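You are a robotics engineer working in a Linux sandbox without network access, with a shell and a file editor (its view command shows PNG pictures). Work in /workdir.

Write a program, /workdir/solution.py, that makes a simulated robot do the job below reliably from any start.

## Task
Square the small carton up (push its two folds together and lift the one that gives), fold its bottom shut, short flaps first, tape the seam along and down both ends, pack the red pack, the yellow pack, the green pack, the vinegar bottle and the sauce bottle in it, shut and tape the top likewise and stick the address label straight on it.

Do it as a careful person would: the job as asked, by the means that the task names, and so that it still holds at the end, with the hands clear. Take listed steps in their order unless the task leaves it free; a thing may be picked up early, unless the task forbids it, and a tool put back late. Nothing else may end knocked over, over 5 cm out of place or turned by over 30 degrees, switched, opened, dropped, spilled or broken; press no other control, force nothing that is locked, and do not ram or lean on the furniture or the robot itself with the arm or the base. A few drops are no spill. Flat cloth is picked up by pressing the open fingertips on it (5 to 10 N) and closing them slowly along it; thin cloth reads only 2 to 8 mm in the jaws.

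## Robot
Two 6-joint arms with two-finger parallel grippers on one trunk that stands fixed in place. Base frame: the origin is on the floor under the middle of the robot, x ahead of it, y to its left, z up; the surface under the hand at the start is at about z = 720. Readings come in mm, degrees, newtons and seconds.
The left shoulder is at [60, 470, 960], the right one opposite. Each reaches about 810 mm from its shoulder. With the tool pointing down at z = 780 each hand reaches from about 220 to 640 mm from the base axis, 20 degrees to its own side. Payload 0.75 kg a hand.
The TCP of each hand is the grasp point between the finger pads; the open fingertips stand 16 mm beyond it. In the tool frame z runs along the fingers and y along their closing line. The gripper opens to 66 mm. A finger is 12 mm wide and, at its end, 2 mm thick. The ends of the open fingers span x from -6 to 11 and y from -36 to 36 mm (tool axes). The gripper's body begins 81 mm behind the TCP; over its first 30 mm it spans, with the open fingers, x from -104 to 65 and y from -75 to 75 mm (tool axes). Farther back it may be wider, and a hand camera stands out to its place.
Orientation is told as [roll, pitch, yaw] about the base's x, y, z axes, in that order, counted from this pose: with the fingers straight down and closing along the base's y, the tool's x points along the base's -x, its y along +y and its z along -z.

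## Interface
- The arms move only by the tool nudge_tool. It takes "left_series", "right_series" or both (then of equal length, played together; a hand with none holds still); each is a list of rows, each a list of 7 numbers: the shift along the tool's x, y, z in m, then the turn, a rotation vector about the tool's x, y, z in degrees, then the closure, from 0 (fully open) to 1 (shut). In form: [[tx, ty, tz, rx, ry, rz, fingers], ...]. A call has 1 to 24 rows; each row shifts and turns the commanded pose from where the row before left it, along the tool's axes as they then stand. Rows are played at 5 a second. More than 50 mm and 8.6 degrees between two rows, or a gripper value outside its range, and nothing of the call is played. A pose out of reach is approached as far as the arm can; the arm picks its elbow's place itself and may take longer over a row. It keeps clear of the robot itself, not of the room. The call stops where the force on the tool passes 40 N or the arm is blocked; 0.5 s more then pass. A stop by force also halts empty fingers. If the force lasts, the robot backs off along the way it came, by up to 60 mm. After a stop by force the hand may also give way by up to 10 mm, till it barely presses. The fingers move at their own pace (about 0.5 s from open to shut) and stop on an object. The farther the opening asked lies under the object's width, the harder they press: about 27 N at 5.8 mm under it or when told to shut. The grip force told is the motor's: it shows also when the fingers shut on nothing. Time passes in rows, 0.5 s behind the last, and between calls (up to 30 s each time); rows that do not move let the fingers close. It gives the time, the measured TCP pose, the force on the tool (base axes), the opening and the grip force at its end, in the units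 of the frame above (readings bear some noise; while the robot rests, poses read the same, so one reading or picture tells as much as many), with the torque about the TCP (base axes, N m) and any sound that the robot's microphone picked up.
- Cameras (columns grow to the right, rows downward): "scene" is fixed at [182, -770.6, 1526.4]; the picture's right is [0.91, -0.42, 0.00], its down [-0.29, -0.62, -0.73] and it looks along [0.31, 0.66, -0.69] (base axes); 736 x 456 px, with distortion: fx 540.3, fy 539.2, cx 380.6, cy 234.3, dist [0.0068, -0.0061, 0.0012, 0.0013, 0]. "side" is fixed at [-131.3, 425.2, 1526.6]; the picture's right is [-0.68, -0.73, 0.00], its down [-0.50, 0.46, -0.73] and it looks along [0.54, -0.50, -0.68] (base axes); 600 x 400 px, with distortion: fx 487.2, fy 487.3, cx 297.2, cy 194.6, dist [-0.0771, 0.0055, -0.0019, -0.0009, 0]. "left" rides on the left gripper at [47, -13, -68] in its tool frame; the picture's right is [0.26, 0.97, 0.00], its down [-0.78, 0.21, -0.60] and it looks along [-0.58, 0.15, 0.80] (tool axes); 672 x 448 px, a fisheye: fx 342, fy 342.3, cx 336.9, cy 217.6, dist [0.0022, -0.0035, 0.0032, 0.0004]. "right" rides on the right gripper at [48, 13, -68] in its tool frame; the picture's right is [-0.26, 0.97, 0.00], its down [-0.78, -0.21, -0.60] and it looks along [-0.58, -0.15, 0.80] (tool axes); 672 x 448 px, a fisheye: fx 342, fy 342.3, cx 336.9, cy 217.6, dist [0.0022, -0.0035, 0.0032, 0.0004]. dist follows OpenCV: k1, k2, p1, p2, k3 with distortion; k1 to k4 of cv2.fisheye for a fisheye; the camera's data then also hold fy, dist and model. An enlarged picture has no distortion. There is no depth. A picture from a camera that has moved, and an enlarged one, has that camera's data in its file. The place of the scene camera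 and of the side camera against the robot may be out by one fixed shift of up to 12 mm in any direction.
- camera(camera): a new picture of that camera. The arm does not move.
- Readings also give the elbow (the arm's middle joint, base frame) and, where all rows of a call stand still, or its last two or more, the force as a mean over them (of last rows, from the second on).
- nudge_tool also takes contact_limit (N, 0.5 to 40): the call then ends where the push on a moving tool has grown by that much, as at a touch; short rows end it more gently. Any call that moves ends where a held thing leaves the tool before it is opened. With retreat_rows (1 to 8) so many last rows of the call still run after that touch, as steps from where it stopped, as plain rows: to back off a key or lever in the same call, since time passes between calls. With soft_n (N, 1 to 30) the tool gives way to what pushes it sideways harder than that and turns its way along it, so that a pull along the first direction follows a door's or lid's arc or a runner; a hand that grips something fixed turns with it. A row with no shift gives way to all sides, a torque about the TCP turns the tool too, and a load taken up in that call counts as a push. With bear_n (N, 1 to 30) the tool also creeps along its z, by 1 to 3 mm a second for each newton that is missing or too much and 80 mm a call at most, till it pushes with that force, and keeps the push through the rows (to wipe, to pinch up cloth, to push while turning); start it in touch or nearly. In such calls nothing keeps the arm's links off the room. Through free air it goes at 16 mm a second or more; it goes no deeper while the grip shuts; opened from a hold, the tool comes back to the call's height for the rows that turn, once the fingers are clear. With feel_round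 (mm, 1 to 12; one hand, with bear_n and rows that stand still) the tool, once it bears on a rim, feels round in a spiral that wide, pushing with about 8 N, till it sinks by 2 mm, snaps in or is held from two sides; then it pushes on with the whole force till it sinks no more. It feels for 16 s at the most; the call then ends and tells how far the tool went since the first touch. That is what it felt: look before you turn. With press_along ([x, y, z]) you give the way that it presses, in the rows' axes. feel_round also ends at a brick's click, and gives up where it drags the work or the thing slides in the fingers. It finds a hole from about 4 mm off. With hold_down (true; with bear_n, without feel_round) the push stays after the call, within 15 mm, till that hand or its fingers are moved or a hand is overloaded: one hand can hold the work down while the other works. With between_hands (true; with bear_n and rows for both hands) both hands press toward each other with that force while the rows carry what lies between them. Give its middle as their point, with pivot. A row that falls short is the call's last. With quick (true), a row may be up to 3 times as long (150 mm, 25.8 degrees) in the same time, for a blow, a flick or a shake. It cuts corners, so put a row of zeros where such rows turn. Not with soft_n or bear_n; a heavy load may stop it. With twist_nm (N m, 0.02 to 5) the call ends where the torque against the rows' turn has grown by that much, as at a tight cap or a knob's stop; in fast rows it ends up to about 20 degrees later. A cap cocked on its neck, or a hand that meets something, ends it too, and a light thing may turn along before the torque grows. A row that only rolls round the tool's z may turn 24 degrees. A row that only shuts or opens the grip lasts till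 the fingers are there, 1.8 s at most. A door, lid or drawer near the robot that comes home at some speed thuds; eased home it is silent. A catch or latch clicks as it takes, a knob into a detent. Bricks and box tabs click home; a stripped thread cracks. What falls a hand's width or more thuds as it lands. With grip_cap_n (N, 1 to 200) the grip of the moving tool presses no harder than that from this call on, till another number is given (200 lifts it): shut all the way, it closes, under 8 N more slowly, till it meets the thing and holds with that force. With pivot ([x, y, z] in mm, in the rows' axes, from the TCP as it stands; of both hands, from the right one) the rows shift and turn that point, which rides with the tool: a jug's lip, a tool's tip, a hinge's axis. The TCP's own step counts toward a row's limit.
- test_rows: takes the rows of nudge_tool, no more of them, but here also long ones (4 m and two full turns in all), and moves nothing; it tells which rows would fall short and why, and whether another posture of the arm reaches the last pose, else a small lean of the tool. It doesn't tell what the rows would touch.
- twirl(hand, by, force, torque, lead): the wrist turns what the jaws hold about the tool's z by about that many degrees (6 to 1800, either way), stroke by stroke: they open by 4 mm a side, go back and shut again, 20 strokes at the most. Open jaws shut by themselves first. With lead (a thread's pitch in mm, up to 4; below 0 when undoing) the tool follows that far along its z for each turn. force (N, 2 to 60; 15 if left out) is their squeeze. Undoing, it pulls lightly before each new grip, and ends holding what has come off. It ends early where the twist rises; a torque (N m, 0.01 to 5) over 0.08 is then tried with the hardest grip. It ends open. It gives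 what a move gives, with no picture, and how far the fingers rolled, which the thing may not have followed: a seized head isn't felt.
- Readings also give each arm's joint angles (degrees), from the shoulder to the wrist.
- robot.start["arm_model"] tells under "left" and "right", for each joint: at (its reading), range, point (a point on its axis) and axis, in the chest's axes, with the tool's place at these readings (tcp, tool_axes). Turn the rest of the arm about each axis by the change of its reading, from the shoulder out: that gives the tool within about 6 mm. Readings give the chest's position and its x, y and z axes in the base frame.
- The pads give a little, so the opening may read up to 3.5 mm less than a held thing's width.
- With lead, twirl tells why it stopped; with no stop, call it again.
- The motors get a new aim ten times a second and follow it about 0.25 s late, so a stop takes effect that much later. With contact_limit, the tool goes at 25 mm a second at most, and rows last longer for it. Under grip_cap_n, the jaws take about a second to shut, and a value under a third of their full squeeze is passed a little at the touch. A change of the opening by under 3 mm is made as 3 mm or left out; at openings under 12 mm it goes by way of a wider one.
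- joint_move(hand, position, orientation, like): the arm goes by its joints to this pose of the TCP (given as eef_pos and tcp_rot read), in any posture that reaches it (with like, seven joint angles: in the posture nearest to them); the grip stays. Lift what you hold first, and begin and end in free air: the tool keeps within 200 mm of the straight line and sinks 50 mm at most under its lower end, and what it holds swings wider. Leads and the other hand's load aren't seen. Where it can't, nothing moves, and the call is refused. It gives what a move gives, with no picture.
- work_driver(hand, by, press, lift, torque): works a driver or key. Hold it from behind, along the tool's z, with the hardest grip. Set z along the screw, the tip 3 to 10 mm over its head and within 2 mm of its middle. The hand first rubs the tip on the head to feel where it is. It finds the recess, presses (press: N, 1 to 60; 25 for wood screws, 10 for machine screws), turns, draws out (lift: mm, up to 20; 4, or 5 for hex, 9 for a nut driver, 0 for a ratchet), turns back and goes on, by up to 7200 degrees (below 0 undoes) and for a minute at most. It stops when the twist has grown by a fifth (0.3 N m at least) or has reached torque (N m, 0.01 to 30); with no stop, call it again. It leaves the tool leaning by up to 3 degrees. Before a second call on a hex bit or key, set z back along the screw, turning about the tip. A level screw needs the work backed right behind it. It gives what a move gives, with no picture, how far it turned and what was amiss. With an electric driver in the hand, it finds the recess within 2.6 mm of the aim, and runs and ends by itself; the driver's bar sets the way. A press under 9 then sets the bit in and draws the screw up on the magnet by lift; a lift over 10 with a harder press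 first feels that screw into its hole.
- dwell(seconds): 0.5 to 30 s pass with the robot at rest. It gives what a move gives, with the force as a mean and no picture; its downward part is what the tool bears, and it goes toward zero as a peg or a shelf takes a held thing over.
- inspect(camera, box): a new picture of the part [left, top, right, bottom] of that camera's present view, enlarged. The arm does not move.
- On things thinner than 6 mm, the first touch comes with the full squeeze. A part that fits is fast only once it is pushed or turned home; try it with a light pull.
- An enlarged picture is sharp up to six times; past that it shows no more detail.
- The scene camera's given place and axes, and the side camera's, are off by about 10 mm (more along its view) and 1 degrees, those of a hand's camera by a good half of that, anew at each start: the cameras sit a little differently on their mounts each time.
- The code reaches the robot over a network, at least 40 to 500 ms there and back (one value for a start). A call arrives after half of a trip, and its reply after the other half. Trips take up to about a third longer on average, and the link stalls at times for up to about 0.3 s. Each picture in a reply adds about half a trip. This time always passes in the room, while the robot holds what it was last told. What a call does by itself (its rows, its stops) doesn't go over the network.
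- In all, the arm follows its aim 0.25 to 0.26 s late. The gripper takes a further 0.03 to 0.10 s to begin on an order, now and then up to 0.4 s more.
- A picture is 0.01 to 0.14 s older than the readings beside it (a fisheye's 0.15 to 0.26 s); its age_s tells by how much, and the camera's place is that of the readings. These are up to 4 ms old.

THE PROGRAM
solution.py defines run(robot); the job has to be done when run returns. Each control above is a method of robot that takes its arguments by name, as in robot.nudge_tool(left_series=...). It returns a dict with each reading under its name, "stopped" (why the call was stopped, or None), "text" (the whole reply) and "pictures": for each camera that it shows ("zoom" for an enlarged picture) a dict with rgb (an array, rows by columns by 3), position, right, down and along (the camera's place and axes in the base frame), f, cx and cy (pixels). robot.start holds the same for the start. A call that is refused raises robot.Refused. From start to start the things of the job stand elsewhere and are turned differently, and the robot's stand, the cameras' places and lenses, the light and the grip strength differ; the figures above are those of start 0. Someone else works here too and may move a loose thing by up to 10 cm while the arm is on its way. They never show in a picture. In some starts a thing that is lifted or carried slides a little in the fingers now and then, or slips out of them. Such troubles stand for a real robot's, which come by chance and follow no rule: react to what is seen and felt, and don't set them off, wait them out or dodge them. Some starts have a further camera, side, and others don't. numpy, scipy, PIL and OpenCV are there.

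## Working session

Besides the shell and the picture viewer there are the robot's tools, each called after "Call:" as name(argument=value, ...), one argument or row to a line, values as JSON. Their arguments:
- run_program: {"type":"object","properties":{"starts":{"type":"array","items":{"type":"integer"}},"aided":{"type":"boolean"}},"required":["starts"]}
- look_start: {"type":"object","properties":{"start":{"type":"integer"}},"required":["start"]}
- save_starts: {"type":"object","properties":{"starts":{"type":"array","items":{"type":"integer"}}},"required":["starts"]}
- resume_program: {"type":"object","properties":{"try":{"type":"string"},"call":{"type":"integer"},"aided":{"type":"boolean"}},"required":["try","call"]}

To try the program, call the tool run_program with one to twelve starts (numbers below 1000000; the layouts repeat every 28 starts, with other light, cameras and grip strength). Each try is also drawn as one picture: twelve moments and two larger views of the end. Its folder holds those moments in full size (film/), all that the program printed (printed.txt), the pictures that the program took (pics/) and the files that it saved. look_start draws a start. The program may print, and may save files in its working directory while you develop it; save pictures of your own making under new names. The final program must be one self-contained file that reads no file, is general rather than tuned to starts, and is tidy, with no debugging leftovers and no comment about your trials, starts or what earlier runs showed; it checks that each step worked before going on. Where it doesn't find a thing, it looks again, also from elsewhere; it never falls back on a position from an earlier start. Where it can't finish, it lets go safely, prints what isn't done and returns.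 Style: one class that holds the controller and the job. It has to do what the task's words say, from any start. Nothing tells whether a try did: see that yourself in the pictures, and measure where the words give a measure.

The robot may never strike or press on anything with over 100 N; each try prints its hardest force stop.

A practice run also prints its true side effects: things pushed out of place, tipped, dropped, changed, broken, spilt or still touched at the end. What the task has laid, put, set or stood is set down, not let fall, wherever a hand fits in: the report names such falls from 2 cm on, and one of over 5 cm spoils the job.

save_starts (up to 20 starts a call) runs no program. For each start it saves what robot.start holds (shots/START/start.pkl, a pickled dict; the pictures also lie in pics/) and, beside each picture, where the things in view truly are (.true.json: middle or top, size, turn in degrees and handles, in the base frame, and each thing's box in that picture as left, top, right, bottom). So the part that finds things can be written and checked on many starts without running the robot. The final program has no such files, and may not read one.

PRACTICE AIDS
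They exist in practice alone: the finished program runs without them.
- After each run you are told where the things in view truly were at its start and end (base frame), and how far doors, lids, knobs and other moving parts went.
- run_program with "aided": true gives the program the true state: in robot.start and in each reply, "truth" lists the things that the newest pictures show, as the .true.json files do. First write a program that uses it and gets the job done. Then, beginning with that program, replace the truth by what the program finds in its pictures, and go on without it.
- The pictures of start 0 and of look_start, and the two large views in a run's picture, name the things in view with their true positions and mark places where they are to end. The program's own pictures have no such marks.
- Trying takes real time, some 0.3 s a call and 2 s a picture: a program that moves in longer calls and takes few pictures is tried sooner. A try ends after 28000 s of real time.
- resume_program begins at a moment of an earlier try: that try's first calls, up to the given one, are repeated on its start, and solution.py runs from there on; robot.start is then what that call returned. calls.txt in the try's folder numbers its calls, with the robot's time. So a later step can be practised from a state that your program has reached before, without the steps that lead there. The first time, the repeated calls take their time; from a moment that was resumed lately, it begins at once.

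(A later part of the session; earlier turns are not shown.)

```bash
cd /workdir; cat src/d_shapes.py src/m_plan.py src/m_flaps.py
```

```text
def block_points(x, y, z, spacing):
    grids = [np.linspace(a, b, max(2, round((b - a) / spacing) + 1)) for a, b in (x, y, z)]
    points = np.array(list(itertools.product(*grids)))
    return points[np.any((points == points.min(0)) | (points == points.max(0)), axis=1)]


GRIPPER_BODY = np.concatenate([block_points((-22, 22), (-77, 77), (-102, -75), 24),
                               block_points((-104, -58), (-23, 23), (-140, -97), 24),
                               block_points((42, 65), (-26, 26), (-98, -66), 26),
                               block_points((-33, 33), (-33, 33), (-225, -110), 33)])


def finger_points(opening, first=0):
    """Points on the fingers' edges (tool frame), from `first` mm behind their ends."""
    back = np.array([d for d in (0, 8, 18, 30, 45, 60, 75, 90) if d >= first], float)
    wide, thick = np.minimum(0.21 * back, 15), np.minimum(1.5 + 0.43 * back, 32)
    return np.concatenate([np.column_stack([x, side * (opening / 2 + y + 0 * back), 16 - back])
                           for x in (-3 - wide, 9 + wide) for y in (0, thick) for side in (1, -1)])


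def hand_points(opening, first=0):
    return np.concatenate([finger_points(opening, first), GRIPPER_BODY])


def block(T, size, middle=(0, 0, 0)):
    """An obstacle: a block of the given size about a point of a frame."""
    return inv(T @ pose(middle)), np.array(size, float) / 2


def distance(points, blocks):
    """Least distance of points (..., n, 3) from the blocks; below zero inside."""
    least = np.full(points.shape[:-2], np.inf)
    for T, half in blocks:
        d = np.abs(points @ T[:3, :3].T + T[:3, 3]) - half
        least = np.minimum(least, (length(np.maximum(d, 0)) + np.minimum(d.max(-1), 0)).min(-1))
    return least


def joint_room(q):
    """Degrees left to the nearest joint limit, stretched elbow or straight wrist, for each path (..., n, 6)."""
    room = np.minimum(q - [*LOW[:2], 16, *LOW[3:]], HIGH - q).min(axis=(-1, -2))
    room = np.minimum(room, np.abs(q[..., 4]).min(-1) - 8)
    if q.shape[-2] > 1:
        room = np.minimum(room, 100 - np.abs(np.diff(q, axis=-2)).max(axis=(-1, -2)))
    return np.nan_to_num(room, nan=-99)


TABLE_TOP = block(pose((600, 0, TABLE - 50)), (830, 2000, 100))
ROBOT_STAND = block(pose((0, 0, 635)), (350, 1200, 400))
FAR_SIDE = block(pose((900, 0, 800)), (380, 2000, 360))
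HAND_BALLS = np.array([[0, 0, -190, 40], [0, 0, -140, 38], [0, 0, -90, 30], [0, 52, -88, 30], [0, -52, -88, 30],
                       [-80, 0, -118, 36], [52, 0, -82, 28], [0, 36, -45, 26], [0, -36, -45, 26], [3, 0, 0, 22]])


def arm_balls(hand, q):
    """Middles and radii of balls that cover an arm."""
    points, _, T = chain(hand, q)
    k = np.linspace(0, 1, 6)[:-1, None]
    links = [points[..., [i], :] * (1 - k) + points[..., [i + 1], :] * k for i in (1, 2)]
    return np.concatenate(links + [place(T, HAND_BALLS[:, :3])], axis=-2), np.r_[[50] * 6, [42] * 4, HAND_BALLS[:, 3]]


def apart(left, right):
    """Distance between the arms at given joint angles."""
    (a, radii), (b, _) = arm_balls('left', np.nan_to_num(left)), arm_balls('right', np.nan_to_num(right))
    return (length(a[..., :, None, :] - b[..., None, :, :]) - radii - radii[:, None]).min(axis=(-1, -2))


def ease(hand, poses, points, blocks, bend=1):
    """How well paths of tool poses (..., n, 4, 4) fit: the lesser of clearance and twice the joints' room."""
    poses = np.asarray(poses)
    score = np.array(2.0 * joint_room(inverse(hand, poses, bend)))
    good = score > 0
    score[good] = np.minimum(score[good], distance(place(poses[good], points), blocks).min(-1))
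    return score


def touching(point, R, tip):
    """Tool pose with orientation R that puts `tip` (tool frame) at a point."""
    return pose(np.asarray(point, float) - np.einsum('...ij,...j->...i', R, np.asarray(tip, float)), R)


def spaced(poses, n=3):
    """Poses with n - 1 more between each two."""
    return np.concatenate([poses[:1]] + [between(a, b, n) for a, b in zip(poses, poses[1:])])
    # ------------------------------------------------------------------ getting about

    def obstacles(self, *but):
        """Blocks for the furniture and for all known things but the named ones."""
        blocks = [ROBOT_STAND, FAR_SIDE] + ([] if 'table' in but else [TABLE_TOP])
        return blocks + [block(T, *self.shapes[name]) for name, T in self.things.items() if name not in but]

    def clearance(self, paths, blocks):
        """Least room along joint paths, at each step, to the blocks and between the arms."""
        rooms = [apart(*(paths.get(h, self.goal[h]) for h in HANDS)) - 5]
        for hand, q in paths.items():
            points = np.concatenate([hand_points(self.opening[hand]), self.held[hand]])
            forearm = arm_balls(hand, q)[0][..., 5:10, :]
            rooms += [distance(place(forward(hand, q), points), blocks), distance(forearm, blocks) - 42]
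        return np.min(rooms, axis=0)

    def raised(self, hand, q, height):
        """A posture above the given one, drawn toward the shoulder as far as the reach needs."""
        T = forward(hand, q)
        back = unit([60 - T[0, 3], 470 * SIDE[hand] - T[1, 3], 0])
        for pull in range(0, 160, 20):
            high = inverse(hand, pose(height * Z + pull * back) @ T, np.sign(q[4]))
            if joint_room(high[None]) > 4:
                return high
        return q

    def route(self, postures, blocks):
        """The roomiest of a few ways through joint space, as a list of postures for all the hands."""
        best = (-np.inf, None)
        for first, rest, last in itertools.product((0, 70, 160), (False, True), (0, 70, 160)):
            stops = [{h: self.goal[h] for h in postures}]
            stops += [{h: self.raised(h, self.goal[h], first) for h in postures}] if first else []
            stops += [{h: REST for h in postures}] if rest else []
            stops += [{h: self.raised(h, q, last) for h, q in postures.items()}] if last else []
            stops += [postures]
            room = self.clearance({h: np.concatenate([np.linspace(a[h], b[h], 16) for a, b in zip(stops, stops[1:])])
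                                   for h in postures}, blocks)
            needed = np.minimum(25, np.minimum(room[0] + np.arange(len(room)), room[-1] + np.arange(len(room))[::-1]))
            score = min((room - needed).min(), -4) - 0.5 * len(stops) - 0.6 * rest
            if score > best[0]:
                best = (score, stops[1:], room.min() - min(room[0], room[-1], 8))
            if score >= -5:
                break
        return best[1] if best[2] > -3 else None

    def travel(self, targets, opening=None):
        """Brings hands to poses or postures by a clear way."""
        postures = {h: np.asarray(T, float) if np.ndim(T) == 1 else inverse(h, T) for h, T in targets.items()}
        if np.isnan(list(postures.values())).any():
            raise Trouble('a place is out of reach')
        stops = self.route(postures, self.obstacles())
        if stops is None and len(postures) > 1:
            return [self.travel({h: q}, opening) for h, q in
                    sorted(postures.items(), key=lambda item: self.route(dict([item]), self.obstacles()) is None)]
        if stops is None:
            raise Trouble('no clear way for the ' + next(iter(postures)) + ' arm')
        for stop in stops:
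            if not self.swing(stop, opening=opening if stop is stops[-1] else None):
                raise Trouble('an arm was stopped on its way')

    def settle(self, targets, tolerance=1.0, tries=3):
        """Moves in free air, then takes out what the readings show to be left."""
        self.move(targets, step=12, free=True)
        for _ in range(tries):
            off = {h: T for h, T in targets.items() if gap(self.tool(h), T)[0] > tolerance}
            if not off:
                break
            self.move(off, free=True)

    def rest(self, *hands):
        self.travel({h: REST for h in hands or HANDS}, opening={h: OPENING for h in hands or HANDS
                                                                if not len(self.held[h])})
    # ------------------------------------------------------------------ folding the flaps

    @staticmethod
    def flap_touch(hinge, inward, R, tip, angle, radius):
        """Tool pose that puts a fingertip on a flap folded by an angle, that fingertip, and the way it pushes."""
        radial, normal = sin(angle) * inward + cos(angle) * Z, cos(angle) * inward - sin(angle) * Z
        return touching(hinge + radius * radial - 2 * normal, R, tip), tip, normal

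    def short_touch(self, hand, angle):
        s = SIDE[hand]
        R = axes(-Z + s * X * tan(25) - s * Y * tan(8), y=-X)
        return self.flap_touch(np.array([-110 * s, 0, 64]), s * X, R, (3, 18 * s, 16), angle, 56 - angle / 45)

    def far_touch(self, angle, lean=22, opening=OPENING):
        R = axes(-Z - Y * tan(lean) + X * tan(32), y=Y)
        return self.flap_touch(np.array([0, 75, 68]), -Y, R, (3, opening / 2, 16), angle, 61 - angle / 13)

    @staticmethod
    def straddle(hand, roll):
        """A hand across a long flap's end: one finger lies on the short flap, the other rolls over the long one."""
        across = sin(roll) * np.array([-sin(29), 0, cos(29)]) - cos(roll) * Y
        T = touching((75, -42, 63), axes((-cos(29), 0, -sin(29)), y=across), (3, -34, 16))
        return pose(R=rot(Z, 180 * (hand == 'left'))) @ T

    def flap_strokes(self):
        """The poses that each hand goes through in folding the flaps, stroke by stroke."""
        strokes = {h: [[self.short_touch(h, a)[0] for a in (-12, 45, 98)],
                       [pose(90 * Z) @ self.straddle(h, 35), *(self.straddle(h, roll) for roll in (35, 70, 104)),
                        self.straddle(h, 80) @ pose(-80 * Z)]] for h in HANDS}
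        strokes['left'].append([self.far_touch(a)[0] for a in (10, 45, 82)] + [self.far_touch(90, 0, 44)[0]])
        return strokes

    def come_down(self, targets, height, opening):
        """Brings hands to poses in free air from straight above."""
        above = {h: pose(height * Z) @ T for h, T in targets.items()}
        self.travel(above, opening=dict.fromkeys(targets, opening))
        self.settle(above, tolerance=2)
        self.settle(targets, tolerance=2)

    def fold_short_flaps(self, box):
        """Both hands crease a short flap each."""
        self.come_down({h: box @ self.short_touch(h, -12)[0] for h in HANDS}, 50, 36)
        for angle in (-4, 4, 12, 20, 28, 36, 44, 52, 60, 75, 90, 97):
            touches = {h: self.short_touch(h, angle) for h in HANDS}
            force = np.interp(angle, [0, 15, 90], [0, 6, 4])
            self.move({h: box @ t[0] for h, t in touches.items()}, rows=3,
                      push={h: (force * box[:3, :3] @ t[2], t[1]) for h, t in touches.items()})
        self.note('short', frame=box)
        self.move({h: box @ self.short_touch(h, 45)[0] for h in HANDS}, step=10, push=dict.fromkeys(HANDS, NO_PUSH))
        self.move({h: box @ pose((-25 * SIDE[h], 0, 70)) @ self.short_touch(h, 20)[0] for h in HANDS},
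                  opening=dict.fromkeys(HANDS, OPENING), free=True)

    def start_long_flaps(self, box):
        """The hands hold the short flaps down from the ends and roll the long ones half over them."""
        self.come_down({h: pose(32 * Z) @ box @ self.straddle(h, 35) for h in HANDS}, 60, OPENING)
        self.move({h: box @ self.straddle(h, 35) for h in HANDS}, rows=7, push=dict.fromkeys(HANDS, (-13 * Z, TIP)))
        for roll in (50, 62, 72, 82, 90, 97, 104):
            inward = np.interp(roll, [50, 85], [0, 3.5]) * box[:3, 1]
            self.move({h: box @ self.straddle(h, roll) for h in HANDS}, rows=4,
                      push={h: (-SIDE[h] * inward - 14 * Z, TIP) for h in HANDS})
            if roll>70: self.note(('roll',roll), frame=box)

    def leave_straddle(self, box, hand, roll):
        self.move({hand: box @ self.straddle(hand, roll)}, rows=5, push={hand: (-6 * Z, TIP)})
        self.move({hand: pose(4 * Z) @ box @ self.straddle(hand, roll)}, rows=3, push={hand: NO_PUSH})
        self.move({hand: self.wanted(hand) @ pose(-80 * Z)}, step=10)
        self.shift({hand: 50 * Z}, free=True)

    def fold_far_flap(self, box):
        """The left hand folds the far flap down, adding force as it lags; its pad bears down so that the box stays."""
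        self.come_down({'left': box @ self.far_touch(10)[0]}, 55, OPENING)
        angle, extra = 16.0, 0.0
        for _ in range(20):
            angle = min(angle + 9, 80)
            T, tip, normal = self.far_touch(angle)
            normal = box[:3, :3] @ normal
            force = np.interp(angle, [25, 48], [0, 8]) + extra
            down = min(0.6, tan(90 - angle)) * np.cross(box[:3, 0], normal)
            self.move({'left': box @ T}, rows=3, push={'left': (force * (normal + down), tip)})
            at = place(inv(box) @ self.tool('left'), tip)
            reached = atan(75 - at[1], at[2] - 68) + 2
            extra = np.clip(extra + 0.7 * self.shortfall('left', normal) @ normal, -3, 5)
            self.note(('far', round(angle), round(reached), round(extra)), ['left'], frame=box)
            if reached > 74:
                return
            angle = min(angle, reached + 2)
        raise Trouble('the far flap does not fold')

    def fold_flaps(self):
        """Folds the upper flaps, short ones first, and creases them.

        A long flap jams on short ones that have sprung back, so these are held down till it lies over them.
        """
        box = self.box_level()
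        self.fold_short_flaps(box)
        self.start_long_flaps(box)
        self.leave_straddle(box, 'left', 62)
        self.note('left out', frame=box)
        self.fold_far_flap(box)
        self.leave_straddle(box, 'right', 92)
        self.note('out', frame=box)
        for angle, lean, opening, force in ((82, 14, 58, 12), (85, 6, 50, 15), (90, 0, 44, 18), (90, 0, 44, 18),
                                            (72, 0, 50, 6), (58, 0, 58, 0), (42, 0, 66, 0)):
            self.move({'left': box @ self.far_touch(angle, lean, opening)[0]}, rows=4, opening={'left': opening},
                      push={'left': (-force * Z, TIP)})
            self.note(angle, ['left'], frame=box)
        self.move({'left': self.wanted('left') @ pose(-50 * Z)})

    @staticmethod
    def hold_touch(angle, u=-30):
        """The left hand with a fingertip on each long flap."""
        return touching((u, 0, 70 + 54 * cos(angle)), axes(-Z + X * tan(42), x=-X), (9, 0, 16))

    def shut_flaps(self, box):
        """The left hand presses both long flaps shut and stays on them."""
        self.come_down({'left': pose(12 * Z) @ box @ self.hold_touch(42)}, 40, OPENING)
        for angle, force in ((50, 2), (58, 7), (66, 11), (75, 14), (85, 17), (90, 20)):
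            self.move({'left': box @ self.hold_touch(angle)}, rows=3, push={'left': (-force * Z, TIP)},
                      opening={'left': min(OPENING, 150 - 108 * sin(angle))})
            self.note(angle, ['left'], frame=box)
```

```bash
cd /workdir; cat src/m_carry.py src/m_square.py src/m_job.py; cat dv.py; cat solution.py; cat tools/log.sh
```

```text
    # ------------------------------------------------------------------ carrying the box between the hands

    def box_level(self):
        """The level frame in the box's middle."""
        box = self.things['box']
        return level(*box[:3, 3], yaw_of(box))

    def box_points(self, spacing):
        size, middle = np.array(self.shapes['box'])
        return block_points(*np.column_stack([middle - size / 2, middle + size / 2]), spacing)

    def box_way(self, box, goal, turn, n):
        """Level frames and box poses on the way to (x, y, yaw), rolled about u by `turn`, just clear of the table."""
        k = np.r_[0, np.linspace(0, 1, n), 1]
        start = np.r_[box[:2, 3], yaw_of(box)]
        track = start + np.outer(k, np.array(goal) - start)
        frames = pose(track * [1, 1, 0], rot(Z, track[:, 2]))
        turns = rot(X, turn * k) @ rot(Z, -start[2]) @ box[:3, :3]
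        depth = -(self.box_points(999) @ np.swapaxes(turns, 1, 2))[..., 2].min(1)
        frames[:, 2, 3] = TABLE + depth + np.r_[0, [16] * n, 0]
        return frames, frames @ pose(R=turns), k

    @staticmethod
    def end_touch(hand, grip, turn, k):
        """Tool poses in the box's level frame for a hand that presses on an end wall while the box rolls."""
        lean, first, last = grip[:3]
        inward, rise = SIDE[hand] * X, 30 * (Z + (turn != 0) * rot(X, -turn) @ Z) + (hand == 'right') * 3 * Z
        R = rot(X, first + (last - first) * k) @ axes(sin(lean) * inward - cos(lean) * Z, x=-inward)
        return touching(rot(X, turn * k) @ rise - 113.5 * inward, R, END_TIP)

    def plan_carry(self, box, goal, turn):
        """The room that there is for a carry, and the best grips.

        The left hand rolls the box on two fingertips, set aslant so that they also keep it square; the
        right one is a pivot. Both lean far out, where their rubber pads touch the card. A grip is the
        lean, the slant at the beginning and at the end, and the wrist's bend.
        """
        frames, boxes, k = self.box_way(box, goal, turn, 7)
        room = distance(place(boxes, self.box_points(30)), self.obstacles('box', 'table'))[1:].min() + 5
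        slants = itertools.product((0, -30, 25), repeat=2) if turn else [(a, a) for a in (0, 20, -20, 35)]
        choices = {'left': [(lean, slant - turn / 2, slant + turn / 2) for lean in (65, 58)
                            for slant in (-15, 0, -30, 15, -45)],
                   'right': [(lean, *slant) for slant in slants for lean in (58, 64, 54)]}
        grips, own, blocks = {}, block(np.eye(4), *self.shapes['box']), self.obstacles('box')
        self.dbg={'box':round(room)}
        for hand in HANDS if room > 0 else ():
            tools = frames @ np.array([self.end_touch(hand, grip, turn, k) for grip in choices[hand]])
            points = hand_points(0 if turn and hand == 'right' else OPENING, 30)
            clear = pose(-20 * SIDE[hand] * frames[[0, -1], :3, 0] + 40 * Z) @ tools[:, [0, -1]]
            paths = np.concatenate([clear[:, :1], tools, clear[:, 1:]], axis=1)
            scores = np.minimum([ease(hand, paths, points, blocks, bend) for bend in (1, -1)],
                                distance(place((inv(boxes) @ tools)[:, 1::3], points), [own]).min(1) + 20).T
            self.dbg[hand]=round(scores.max())
            best = np.minimum(scores, 22).argmax()
            grips[hand], room = (*choices[hand][best // 2], 1 - 2 * (best % 2)), min(room, scores.max())
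        return room, grips

    def carry(self, goal, turn):
        """Takes the box between the hands, rolls it and sets it down at (x, y, yaw)."""
        room, grips = self.plan_carry(self.things['box'], goal, turn)
        print('carry', goal, turn, round(room), grips)
        if room < 2:
            raise Trouble('there is no room to turn the carton')
        frames, boxes, k = self.box_way(self.things['box'], goal, turn, 25 if turn else 13)
        tools = {h: frames @ self.end_touch(h, grips[h], turn, k) for h in HANDS}

        def at(i, out=0.0, up=0.0):
            return {h: pose(up * Z - out * SIDE[h] * frames[i, :3, 0]) @ tools[h][i] for h in HANDS}

        def squeeze(i, force):
            return {h: (SIDE[h] * force * frames[i, :3, 0], END_TIP) for h in HANDS}

        self.travel({h: inverse(h, T, grips[h][3]) for h, T in at(0, 20, 40).items()}, opening={'left': OPENING, 'right': 0 if turn else OPENING})
        self.move(at(0, 20), free=True)
        self.settle(at(0, 8))
        self.move(at(0), rows=3, push=squeeze(0, 2))
        self.move(at(0), rows=4, push=squeeze(0, 14))
        self.note('squeezed')
        self.move(at(1, up=4), rows=4)
        self.note('lifted')
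        for i in range(2, len(k) - 1, 6):
            self.follow({h: pose(4 * Z) @ tools[h][i:i + 6] for h in HANDS}, push=squeeze(i + 5, 14))
            self.note(i, frame=frames[i + 5])
        self.move(at(-1, up=-2), rows=6)
        self.note('down', frame=frames[-1])
        self.move(at(-1), rows=4, push=squeeze(-1, 0))
        self.move(at(-1, 20), step=7)
        self.move(at(-1, 20, 40), free=True)
        self.things['box'] = boxes[-1]

    def roll_box(self, turn, goal):
        """Brings the box to (x, y, yaw), rolled by a quarter or half turn, with a stop on the way where that helps."""
        box = self.things['box']
        if abs(turn) < 180 and self.plan_carry(box, goal, turn)[0] > 12:
            return self.carry(goal, turn)
        best, middle = (-np.inf,), (box[:2, 3] + goal[:2]) / 2
        stops = [np.r_[middle + (dx, dy), yaw] for dx in (0, 35, -30) for yaw in (-65, -50, -80) for dy in (0, 40, -40)]
        for stop, turns in itertools.product(stops, ((90, 90), (-90, -90)) if abs(turn) == 180 else ((turn, 0), (0, turn))):
            room = self.plan_carry(box, stop, turns[0])[0]
            if room > best[0]:
                room = min(room, self.plan_carry(self.box_way(box, stop, turns[0], 2)[1][-1], goal, turns[1])[0])
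            if room > best[0]:
                best = (room, stop, turns)
            if room > 20:
                break
        self.carry(best[1], best[2][0])
        self.carry(goal, best[2][1])
    # ------------------------------------------------------------------ squaring up

    @staticmethod
    def fold_touch(hand, style, angle, out=0.0, up=0.0):
        """Fingertip and tool pose, in the flat carton's frame, on a fold when the walls stand at an angle.

        Only a fingertip's very edge can start a fold, since a flat face clamps its two layers. The left
        hand backs the lower layer with a corner, turned aside so that its other finger clears the rising wall.
        The style is the place along the folds, the left fold's travel, and which way round the hand is.
        """
        offset, travel, side = style
        angle = np.asarray(angle, float)
        zero = np.zeros(angle.shape)
        start = travel * (1 - cos(np.minimum(angle, 90))) - 185
        if hand == 'left':
            turn, lean, back = (np.interp(angle, [0, 22, 45, 65, 90], v) for v in
                                ([55, 55, 78, 85, 85], [30, 30, 22, 15, 12], [0, 0, 14, 30, 48]))
            tip = np.array([-2, -33.0 * side, 16])
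            R = rot(Y, -back) @ rot(Z, side * turn) @ rot(Y, -lean) @ axes(-Z, y=X * side)
            point = [start - out, offset + zero, 1 + 15 * sin(back) + up]
        else:
            lean, tip = np.interp(angle, [0, 20, 60, 90], [10, 14, 14, 8]), np.array([3, 33.0 * side, 16])
            R = rot(Y, lean) @ axes(-Z, y=X * side)
            point = [start + 220 + 150 * cos(angle) + out, offset + zero, 3.7 + 150 * sin(angle) + up]
        return tip, touching(np.stack(point, axis=-1), R, tip)

    def plan_squaring(self):
        """Where the flat carton has to lie, and how each hand is to touch its fold, for both hands to fit."""
        flat, blocks = self.things['flat carton'], self.obstacles('flat carton', 'table')
        moves = np.array(list(itertools.product(range(-80, 21, 20), range(-80, 61, 20), range(-18, 19, 6))))
        places = flat @ pose(moves * [1, 1, 0], rot(Z, moves[:, 2]))
        halfway = flat @ pose(moves * [0.5, 0.5, 0], rot(Z, moves[:, 2] / 2))
        rim = block_points((-185, 185), (-143, 143), (5, 6), 20)
        free = np.minimum(distance(place(places, rim), blocks), distance(place(halfway, rim), blocks) + 4)
        effort = length(moves * [1, 1, 3]) / 25 + 6 * moves.any(1)
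        angles, best = np.array([2, 2, 22, 45, 65, 90, 135]), (-np.inf,)
        for travel, offset in itertools.product((150, 110, 75), (0, -25, 25, -45, 45)):
            cost = effort + abs(offset) / 12 + (150 - travel) / 40
            worth = np.flatnonzero(((free > 9) | ~moves.any(1)) & (20 - cost > best[0]))
            room = distance(place(places[worth], along([[(travel - 295, w, 106) for w in (-143, 143)]], 20)[0]), blocks)
            sides = {}
            for hand in HANDS:
                paths = [self.fold_touch(hand, (offset, travel, side), angles, up=80 * np.eye(7)[0])[1] for side in (1, -1)]
                scores = ease(hand, places[worth, None, None] @ paths, hand_points(OPENING, 8), blocks)
                room, sides[hand] = np.minimum(room, scores.max(1)), 1 - 2 * scores.argmax(1)
            for k, score in enumerate(np.minimum(room, 20) - cost[worth]):
                if score > best[0]:
                    best = (score, room[k], places[worth[k]], {h: (offset, travel, sides[h][k]) for h in HANDS})
        return best[1:]

    def slide_carton(self, target):
        """Presses on the flat carton with both hands and draws it to another place."""
        flat, blocks = self.things['flat carton'], self.obstacles('flat carton', 'table')
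        way = np.concatenate([[pose(50 * Z) @ flat, flat], between(flat, target, 12), [pose(50 * Z) @ target]])
        paths = {}
        for hand in HANDS:
            s = SIDE[hand]
            presses = [touching((-s * u, w, 10), axes(-Z + s * X * tan(lean), y=Y * flip), TIP) for lean in (0, 18, 32)
                       for u, w in ((100, 0), (130, -30), (70, -30), (130, -90)) for flip in (1, -1)]
            options = way @ np.array(presses)[:, None]
            paths[hand] = options[np.minimum(ease(hand, options, hand_points(OPENING, 8), blocks), 25).argmax()]
        self.travel({h: paths[h][0] for h in HANDS}, opening={h: OPENING for h in HANDS})
        self.move({h: pose(6 * Z) @ paths[h][1] for h in HANDS}, step=15, free=True)
        self.move({h: paths[h][1] for h in HANDS}, rows=3, push={h: (-9 * Z, TIP) for h in HANDS})
        drag = {h: 5 * unit(paths[h][-2, :3, 3] - paths[h][1, :3, 3]) for h in HANDS}
        self.follow({h: paths[h][2:5] for h in HANDS}, push={h: (drag[h] - 9 * Z, TIP) for h in HANDS})
        self.follow({h: paths[h][5:-1] for h in HANDS})
        self.move({h: paths[h][-2] for h in HANDS}, rows=2, push={h: (-6 * Z, TIP) for h in HANDS})
        self.move({h: paths[h][-1] for h in HANDS}, step=12, push={h: NO_PUSH for h in HANDS})
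        self.things['flat carton'] = target

    def open_sleeve(self, styles, height):
        """Pushes the folds together, lifts the right one and works the creases. False if it stays flat."""
        flat = self.things['flat carton']
        u, tips, level_of = flat[:3, 0], {h: self.fold_touch(h, styles[h], 0)[0] for h in HANDS}, {}

        def at(angle, out=0.0, up=0.0, hands=HANDS):
            return {h: flat @ self.fold_touch(h, styles[h], angle, out, up + level_of.get(h, 0))[1] for h in hands}

        def squeeze(force):
            return {h: (force * (SIDE[h] * u - 0.17 * Z * (h == 'left' and force > 9)), tips[h]) for h in HANDS}

        def tip(hand):
            return place(inv(flat) @ self.tool(hand), tips[hand])

        self.travel(at(2, 9, 80), opening={h: OPENING for h in HANDS})
        self.settle(at(2, 9, 25))
        self.settle(at(2, 9, 6))
        self.move({**at(2, 9, -5, ['left']), **at(2, 9, -13, ['right'])}, step=4)
        level_of = {'left': tip('left')[2] - 1, 'right': tip('right')[2] + height}
        self.move(at(2, 9, 7), free=True)
        self.settle({**at(2, 7, 1.5, ['left']), **at(2, 7, 0, ['right'])}, tolerance=0.7)
        self.move(at(2), rows=4, push=squeeze(2))
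        self.note('touch')
        self.move(at(2), rows=3, push=squeeze(10))
        self.note(2)
        self.move(at(8), rows=4)
        self.move(at(8), rows=4, push=squeeze(26))
        self.note(8)
        for angle, force in ((15, 26), (24, 22), (34, 15)):
            self.move(at(angle), rows=5, push=squeeze(force))
            self.note(angle)
            if not -15 < length(tip('right') - tip('left')) - 220 - 150 * cos(angle) < 15:
                self.move(at(4, 9, 60), rows=8, step=8, push={h: NO_PUSH for h in HANDS})
                return False
        for angle, force in ((46, 9), (60, 5), (74, 3), (88, 2)):
            self.move(at(angle), rows=5, step=8, push=squeeze(force))
            self.note(angle)
        self.move(at(88, 0, -6, ['right']), rows=4, push={'right': (-2 * u - 7 * Z, tips['right'])})
        self.move(at(88, 25, 20, ['left']), step=12, push={'left': NO_PUSH})
        self.move(at(60, 10, 190, ['left']))
        self.move(at(60, 60, 230, ['left']))
        self.follow(at(np.linspace(92, 137, 14), 0, -2, ['right']), push={'right': (-u - 3 * Z, tips['right'])})
        self.note(135)
        self.take(self.robot.dwell(seconds=9))
        self.follow(at(np.arange(135, 89, -5), 5, 4, ['right']), push={'right': NO_PUSH})
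        self.move(at(90, 22, 14, ['right']), step=10)
        self.move(at(90, 22, 70, ['right']))
        del self.things['flat carton']
        self.things['box'] = flat @ pose((styles['left'][1] - 75, 0, 76.6), rot(X, -90))
        return True
    # ------------------------------------------------------------------ the job

    def survey(self):
        """Looks over the table with both hand cameras and calibrates the arms from the pictures."""
        views = []
        for postures in SURVEY:
            self.swing(dict(zip(HANDS, np.array(postures, float))))
            self.drive({h: [self.goal[h]] * 2 for h in HANDS})
            views += [self.view_of(h, self.robot.camera(camera=h)['pictures'][h]) for h in HANDS]
        if self.calibrate(views) < 200:
            raise Trouble('the cameras show too little to calibrate the arms')
        return views
"""Dev harness around job.Packer (not part of the final program)."""
import sys,pickle,os,time,traceback
import numpy as np
np.set_printoptions(precision=1,suppress=True,linewidth=170)
import job
from job import *
def tolog(): sys.stdout=open('log.txt','w',buffering=1)
class Spy:
    """wraps the robot: counts calls, keeps truths"""
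    def __init__(s,robot,n=0):
        s.r=robot; s.start=robot.start; s.Refused=robot.Refused; s.T={}; s.n=n; s.note(robot.start)
    def note(s,r):
        s.last=r
        for t in r.get('truth',[]): s.T[t['name']]=t
    def __getattr__(s,k):
        f=getattr(s.r,k)
        def g(**a):
            r=f(**a); s.n+=1; s.note(r)
            if r.get('stopped'): print('   STOP',r['stopped'][:140])
            for key in r:
                if 'approached' in key: print('   SHORT',key,r[key])
            return r
        return g
def ncalls(robot): return robot.n
def handcam(h):
    s=SIDE[h]; return pose([47,-13*s,-68],np.column_stack([unit([.26*s,.97,0]),unit([-.78,.21*s,-.6]),unit([-.58,.15*s,.8])]))
def view(h,eye,target,roll=0,up=16):
    C=handcam(h); ca=rot(Y,up)@C[:3,2]; d=unit(np.array(target,float)-eye)
    R=axes(d,x=rot(d,roll)@-X)@axes(ca,x=X).T
    return pose(np.array(eye,float)-R@C[:3,3],R)
def lv(t,z=TABLE): return level(t['centre'][0],t['centre'][1],z,t['yaw'])
def world(T):
    W={'flat carton':lv(T['small carton'])@pose((75,0,0))}
    for n in PACKS+BOTTLES: W[n]=lv(T[n],726)
    W['tray']=lv(T['yellow pack'])@pose((40,0,0)); W['label']=lv(T['address label'],795); W['feeder']=lv(T['address label'])@pose((0,26,0))
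    W['gun']=lv(T['red tape gun']) if 'red tape gun' in T else level(W['feeder'][0,3]+20,W['feeder'][1,3]-160,TABLE,12)
    return W
MOCK=bool(os.environ.get('MOCK'))
class Dev(Packer):
    def __init__(s,robot,state=None):
        Packer.__init__(s,Spy(robot))
        if state:
            d=pickle.load(open(state,'rb')); s.robot.T={**d.pop('_T'),**s.robot.T}; s.robot.n=d.pop('_n'); s.__dict__.update(d)
    def save(s,name):
        d={k:v for k,v in s.__dict__.items() if k not in('robot',)}; d['reply']={k:v for k,v in s.reply.items() if k not in('pictures','truth')}
        pickle.dump(dict(d,_T=s.robot.T,_n=s.robot.n),open(name+'.pkl','wb')); print('SAVED',name,'call',s.robot.n,'t',round(s.reply['t']))
    def carton(s):
        T={t['name']:t for t in s.robot.last.get('truth',[])}; sh=lambda n:''.join(w[0] for w in n.split()[2:])
        c=T.get('small carton'); return ' '.join(f"{sh(n)}:{t['now']:.0f}" for n,t in sorted(T.items()) if 'now' in t and 'carton' in n and abs(t['now'])>.5 and sh(n)!='bw')+(f" c{[int(x) for x in c['centre']]} {c['yaw']:.0f} {c['tilt']}" if c else '')
    def note(s,tag,hands=HANDS,frame=None):
        F=frame if frame is not None else s.things.get('box',s.things.get('flat carton',np.eye(4))); R=F[:3,:3].T
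        print(tag,f"t{s.reply['t']:.0f}",*[f"{h[0]} e{R@(s.tool(h)-s.wanted(h))[:3,3]} F{(R@s.reply[h+'_force']).round().astype(int)}" for h in hands],'|',s.carton(),*s.sounds); s.sounds=[]
    def survey(s):
        if MOCK: s.swing({h:np.array(q,float) for h,q in zip(HANDS,SURVEY[-1])}); return []
        V=Packer.survey(s); pickle.dump((s.zero,s.mount,V,dict(s.robot.T)),open('survey.pkl','wb')); print('zero',*[s.zero[h] for h in HANDS]); return V
    def peek(s,c='scene'): s.robot.camera(camera=c)
    def truebox(s,adopt=True):
        if MOCK: return
        s.peek(); c=s.robot.T['small carton']; B=s.things['box']; R=rot(Z,wrap(c['yaw']-yaw_of(B),180))@B[:3,:3]; N=pose(np.array(c['centre'])-75*R[:,1],R)
        print('box at',N[:3,3],round(yaw_of(N)),'off by',(inv(s.box_level())@N)[:3,3],round(yaw_of(N)-yaw_of(B)),'|',s.carton())
        if adopt: s.things['box']=N
def guard(f):
    def run(robot):
        if not MOCK: tolog()
        try: f(robot)
        except Exception: traceback.print_exc(file=sys.stdout)
    return run
import sys; sys.path.insert(0,'/workdir')
from dv import *
@guard
def run(robot):
    p=Dev(robot,f'/workdir/runs/072_start13/s3.pkl')
    if MOCK: p.robot.r.aim=dict(p.aim)
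    p.fold_flaps(); p.rest(); p.truebox(); p.save('s4')
    p.shut_flaps(p.box_level()); p.peek('side'); p.truebox(False)
#!/bin/bash
cd /workdir; R=$(ls -d runs/* | sort -V | tail -1); cat $R/log.txt | cut -c1-${1:-220}
```

```bash
cd /workdir; tools/log.sh 200; ls runs/077_start13 runs/077_start13/film | head -40; cat mock.py | head -60
```

```text
short t174 l e[ 0.3 -0.5  1. ] F[ 3 -2  4] r e[-3.6  1.  -1.4] F[0 1 4] | lbf:92 lw:88 rbf:97 rw:88 c[309, -168, 864] -43 90
('roll', 72) t194 l e[-1.5 -2.3 -3.2] F[-5  3 12] r e[ 2.2  2.2 -1.9] F[ 1 -3 12] | bbf:22 fbf:23 lbf:95 lw:88 rbf:97 rw:88 c[310, -168, 864] -43 90
('roll', 82) t196 l e[-2.1 -3.4 -3.4] F[-6  3 12] r e[ 2.   2.  -2.3] F[ 1 -5  9] | bbf:33 fbf:32 lbf:95 lw:88 rbf:97 rw:88 c[310, -168, 864] -43 90
('roll', 90) t197 l e[-1.7 -2.8 -4.9] F[-6  4 12] r e[ 2.1  2.1 -3.5] F[ 2 -4 10] | bbf:40 fbf:40 lbf:96 lw:88 rbf:97 rw:88 c[310, -168, 864] -43 90
('roll', 97) t199 l e[-1.2 -2.6 -4.6] F[-5  4 12] r e[ 1.3  1.1 -2.9] F[ 0 -4  9] | bbf:45 fbf:44 lbf:96 lw:88 rbf:97 rw:88 c[310, -168, 864] -43 90
('roll', 104) t200 l e[-1.3 -6.3 -2.3] F[ 0  1 10] r e[ 0.3  3.  -0.9] F[ 0 -4 12] | bbf:20 fbf:47 lbf:93 lw:88 rbf:95 rw:88 c[310, -168, 864] -43 90
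left out t207 l e[-3.7 -0.9  0.7] F[ 1  0 -2] r e[ 0.3  3.5 -0.7] F[ 0 -2 11] | bbf:3 fbf:47 ftf:-1 lbf:88 lw:88 rbf:94 rw:88 c[310, -167, 864] -43 90
('far', 25, 30, -1) t220 l e[ -1.5 -10.5   9.2] F[-7 -1 10] | bbf:23 fbf:47 ftf:-1 lbf:89 lw:88 rbf:94 rw:88 c[310, -167, 864] -43 90
('far', 34, 42, -3) t221 l e[ -2.4 -15.6   6.9] F[-3 -2 11] | bbf:34 fbf:46 ftf:-1 lbf:89 lw:88 rbf:94 rw:88 c[311, -167, 864] -43 90
('far', 43, 54, -3) t223 l e[ -3.3 -19.5   1.8] F[ 1 -5 10] | bbf:47 fbf:46 ftf:-2 lbf:88 lw:88 rbf:94 rw:88 c[312, -166, 864] -43 90
('far', 52, 66, -3) t224 l e[ -5.9 -22.5  -5. ] F[ 8 -8 11] | bbf:60 fbf:46 lbf:88 lw:88 rbf:94 rw:88 c[313, -165, 864] -44 90
('far', 61, 75, -3) t225 l e[ -6.2 -22.2  -7.5] F[ 7 -8  8] | bbf:68 fbf:45 lbf:88 lw:89 rbf:94 rw:89 c[313, -164, 864] -44 90
out t231 l e[ -3.4  -8.1 -17.6] F[ 1 -2  6] r e[ 1.4  1.1 -0.2] F[ 1  1 -2] | bbf:79 fbf:22 ftf:-1 lbf:89 lw:90 rbf:89 rw:90 c[325, -156, 873] -44 94
82 t232 l e[ -4.2 -11.1  -6.8] F[-6  1 17] | bbf:74 fbf:25 lbf:89 lw:90 rbf:89 rw:90 c[329, -155, 864] -43 91
85 t234 l e[ -6.2 -14.5   1.4] F[-11   3  22] | bbf:40 fbf:21 ftf:-2 lbf:85 lw:89 rbf:87 rw:89 c[335, -150, 864] -37 90
90 t235 l e[ -7.6 -18.5   9.7] F[-13   5  27] | bbf:40 fbf:22 lbf:85 lw:89 rbf:87 rw:89 c[337, -150, 864] -30 90
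90 t237 l e[ -7.6 -18.5   9.8] F[-14   3  28] | bbf:40 fbf:22 lbf:85 lw:89 rbf:87 rw:89 c[337, -149, 864] -30 90
72 t238 l e[ -7.3 -17.   -6.8] F[-9  2 10] | bbf:39 fbf:23 ftf:1 lbf:85 lw:89 rbf:87 rw:89 c[337, -150, 864] -30 90
58 t240 l e[  0.4   2.2 -17.5] F[-5  2 -1] | bbf:39 fbf:25 lbf:85 lw:89 rbf:87 rw:89 c[355, -144, 865] -26 91
42 t241 l e[  2.4   4.2 -17.9] F[ 1  0 -3] | bbf:39 fbf:25 lbf:85 lw:89 rbf:87 rw:89 c[354, -146, 864] -26 90
box at [386.9 -78.6 864. ] -26 off by [-6.9 43.1  0. ] 16 | bbf:39 fbf:25 lbf:85 rbf:87 rw:89 c[354, -146, 864] -26 90
SAVED s4 call 159 t 246
50 t255 l e[0.8 0.5 0.5] F[0 1 6] | bbf:42 fbf:25 lbf:85 lw:89 rbf:87 rw:89 c[350, -154, 864] -26 89
58 t257 l e[ 2.   4.4 -8.7] F[0 1 5] | bbf:51 btf:3 fbf:24 lbf:86 lw:89 rbf:88 rw:89 c[348, -158, 864] -26 88
66 t258 l e[  2.6   6.6 -12.6] F[-1  4  7] | bbf:63 btf:3 fbf:24 lbf:87 lw:89 rbf:88 rw:89 c[348, -159, 863] -26 90
75 t260 l e[  2.4   5.4 -12.5] F[-5  6 11] | bbf:78 btf:3 fbf:24 lbf:89 lw:89 rbf:89 rw:89 c[347, -160, 863] -26 90
85 t261 l e[ 2.5  1.1 -6. ] F[ 0  0 17] | bbf:83 fbf:26 lbf:89 lw:89 rbf:89 rw:89 c[345, -165, 862] -26 89
90 t262 l e[ 2.4  0.  -2.8] F[ 2  1 20] | bbf:86 fbf:27 lbf:89 lw:89 rbf:90 rw:89 c[345, -166, 862] -26 89
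box at [377.9 -98.6 862. ] -26 off by [  0.7 -21.9  -2. ] 0 | bbf:86 fbf:27 lbf:89 lw:89 rbf:90 rw:89 c[345, -166, 862] -26 89
runs/077_start13:
calls.txt
film
film.png
log.txt
pics
printed.txt
s4.pkl
solution.py

runs/077_start13/film:
00_152s.png
01_152s.png
02_161s.png
03_183s.png
04_193s.png
05_204s.png
06_215s.png
07_227s.png
08_240s.png
09_260s.png
10_262s.png
11_262s.png
"""Kinematic stand-in for the robot (dev only)."""
import pickle,sys,copy,os
sys.path.insert(0,'/workdir')
from job import *
class Refused(Exception): pass
class Mock:
    Refused=Refused
    def __init__(s,start=0,truth=None):
        s.start=pickle.load(open(f'/workdir/shots/{start}/start.pkl','rb')); s.t=0; s.calls=0; s.pics=0
        sys.path.insert(0,'/workdir/tools'); import layout
        s.truth=list((truth or layout.truth(start)).values()); s.start['truth']=s.truth
        s.aim={h:pose(s.start[h+'_eef_pos'],Rotation.from_euler('xyz',s.start[h+'_tcp_rot'],degrees=True).as_matrix()*[-1,1,-1]) for h in HANDS}; s.w={h:66. for h in HANDS}
    def reply(s):
        r=dict(stopped=None,text='',t=s.t,truth=s.truth); s.calls+=1
        for h in HANDS:
            q=inverse(h,s.aim[h]); q=q+sag(h,q); T=forward(h,q)
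            r.update({h+'_eef_pos':T[:3,3].round(1).tolist(),h+'_tcp_rot':Rotation.from_matrix(T[:3,:3]*[-1,1,-1]).as_euler('xyz',degrees=True).round(1).tolist(),h+'_force':[0,0,0],h+'_moment':[0,0,0],h+'_width':s.w[h],h+'_gripper_force':0,h+'_joint angles':np.insert(q,2,0).round(1).tolist()})
        return r
    def nudge_tool(s,**k):
        n=set()
        for h in HANDS:
            for row in k.get(h+'_series',[]):
                assert length(np.array(row[:3]))<=.05 and length(np.array(row[3:6]))<=8.6 and 0<=row[6]<=1,row
                s.aim[h]=s.aim[h]@pose(np.array(row[:3])*1000,rot(row[3:6])); s.w[h]=66*(1-row[6]); n.add(len(k[h+'_series']))
        assert len(n)==1 and 1<=max(n)<=24,n
        s.t+=.5+.2*max(n); return s.reply()
    def dwell(s,seconds): s.t+=seconds; return s.reply()
    def camera(s,camera): s.pics+=1; return dict(stopped=None,text='',pictures={camera:copy.deepcopy(s.start['pictures'][camera])},truth=s.truth)
    def inspect(s,camera,box): s.pics+=1; return dict(stopped=None,text='',pictures={'zoom':copy.deepcopy(s.start['pictures'][camera])},truth=s.truth)
if __name__=='__main__':
    os.environ['MOCK']='1'
    import runpy; os.makedirs('/tmp/mock',exist_ok=True); os.chdir('/tmp/mock'); os.environ['MOCK']='1'
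    for a in sys.argv[1:] or ['0']:
        m=Mock(int(a)); runpy.run_path('/workdir/solution.py')['run'](m); sys.stdout=sys.__stdout__; print('start',a,'calls',m.calls,'pics',m.pics,'t',round(m.t))
```

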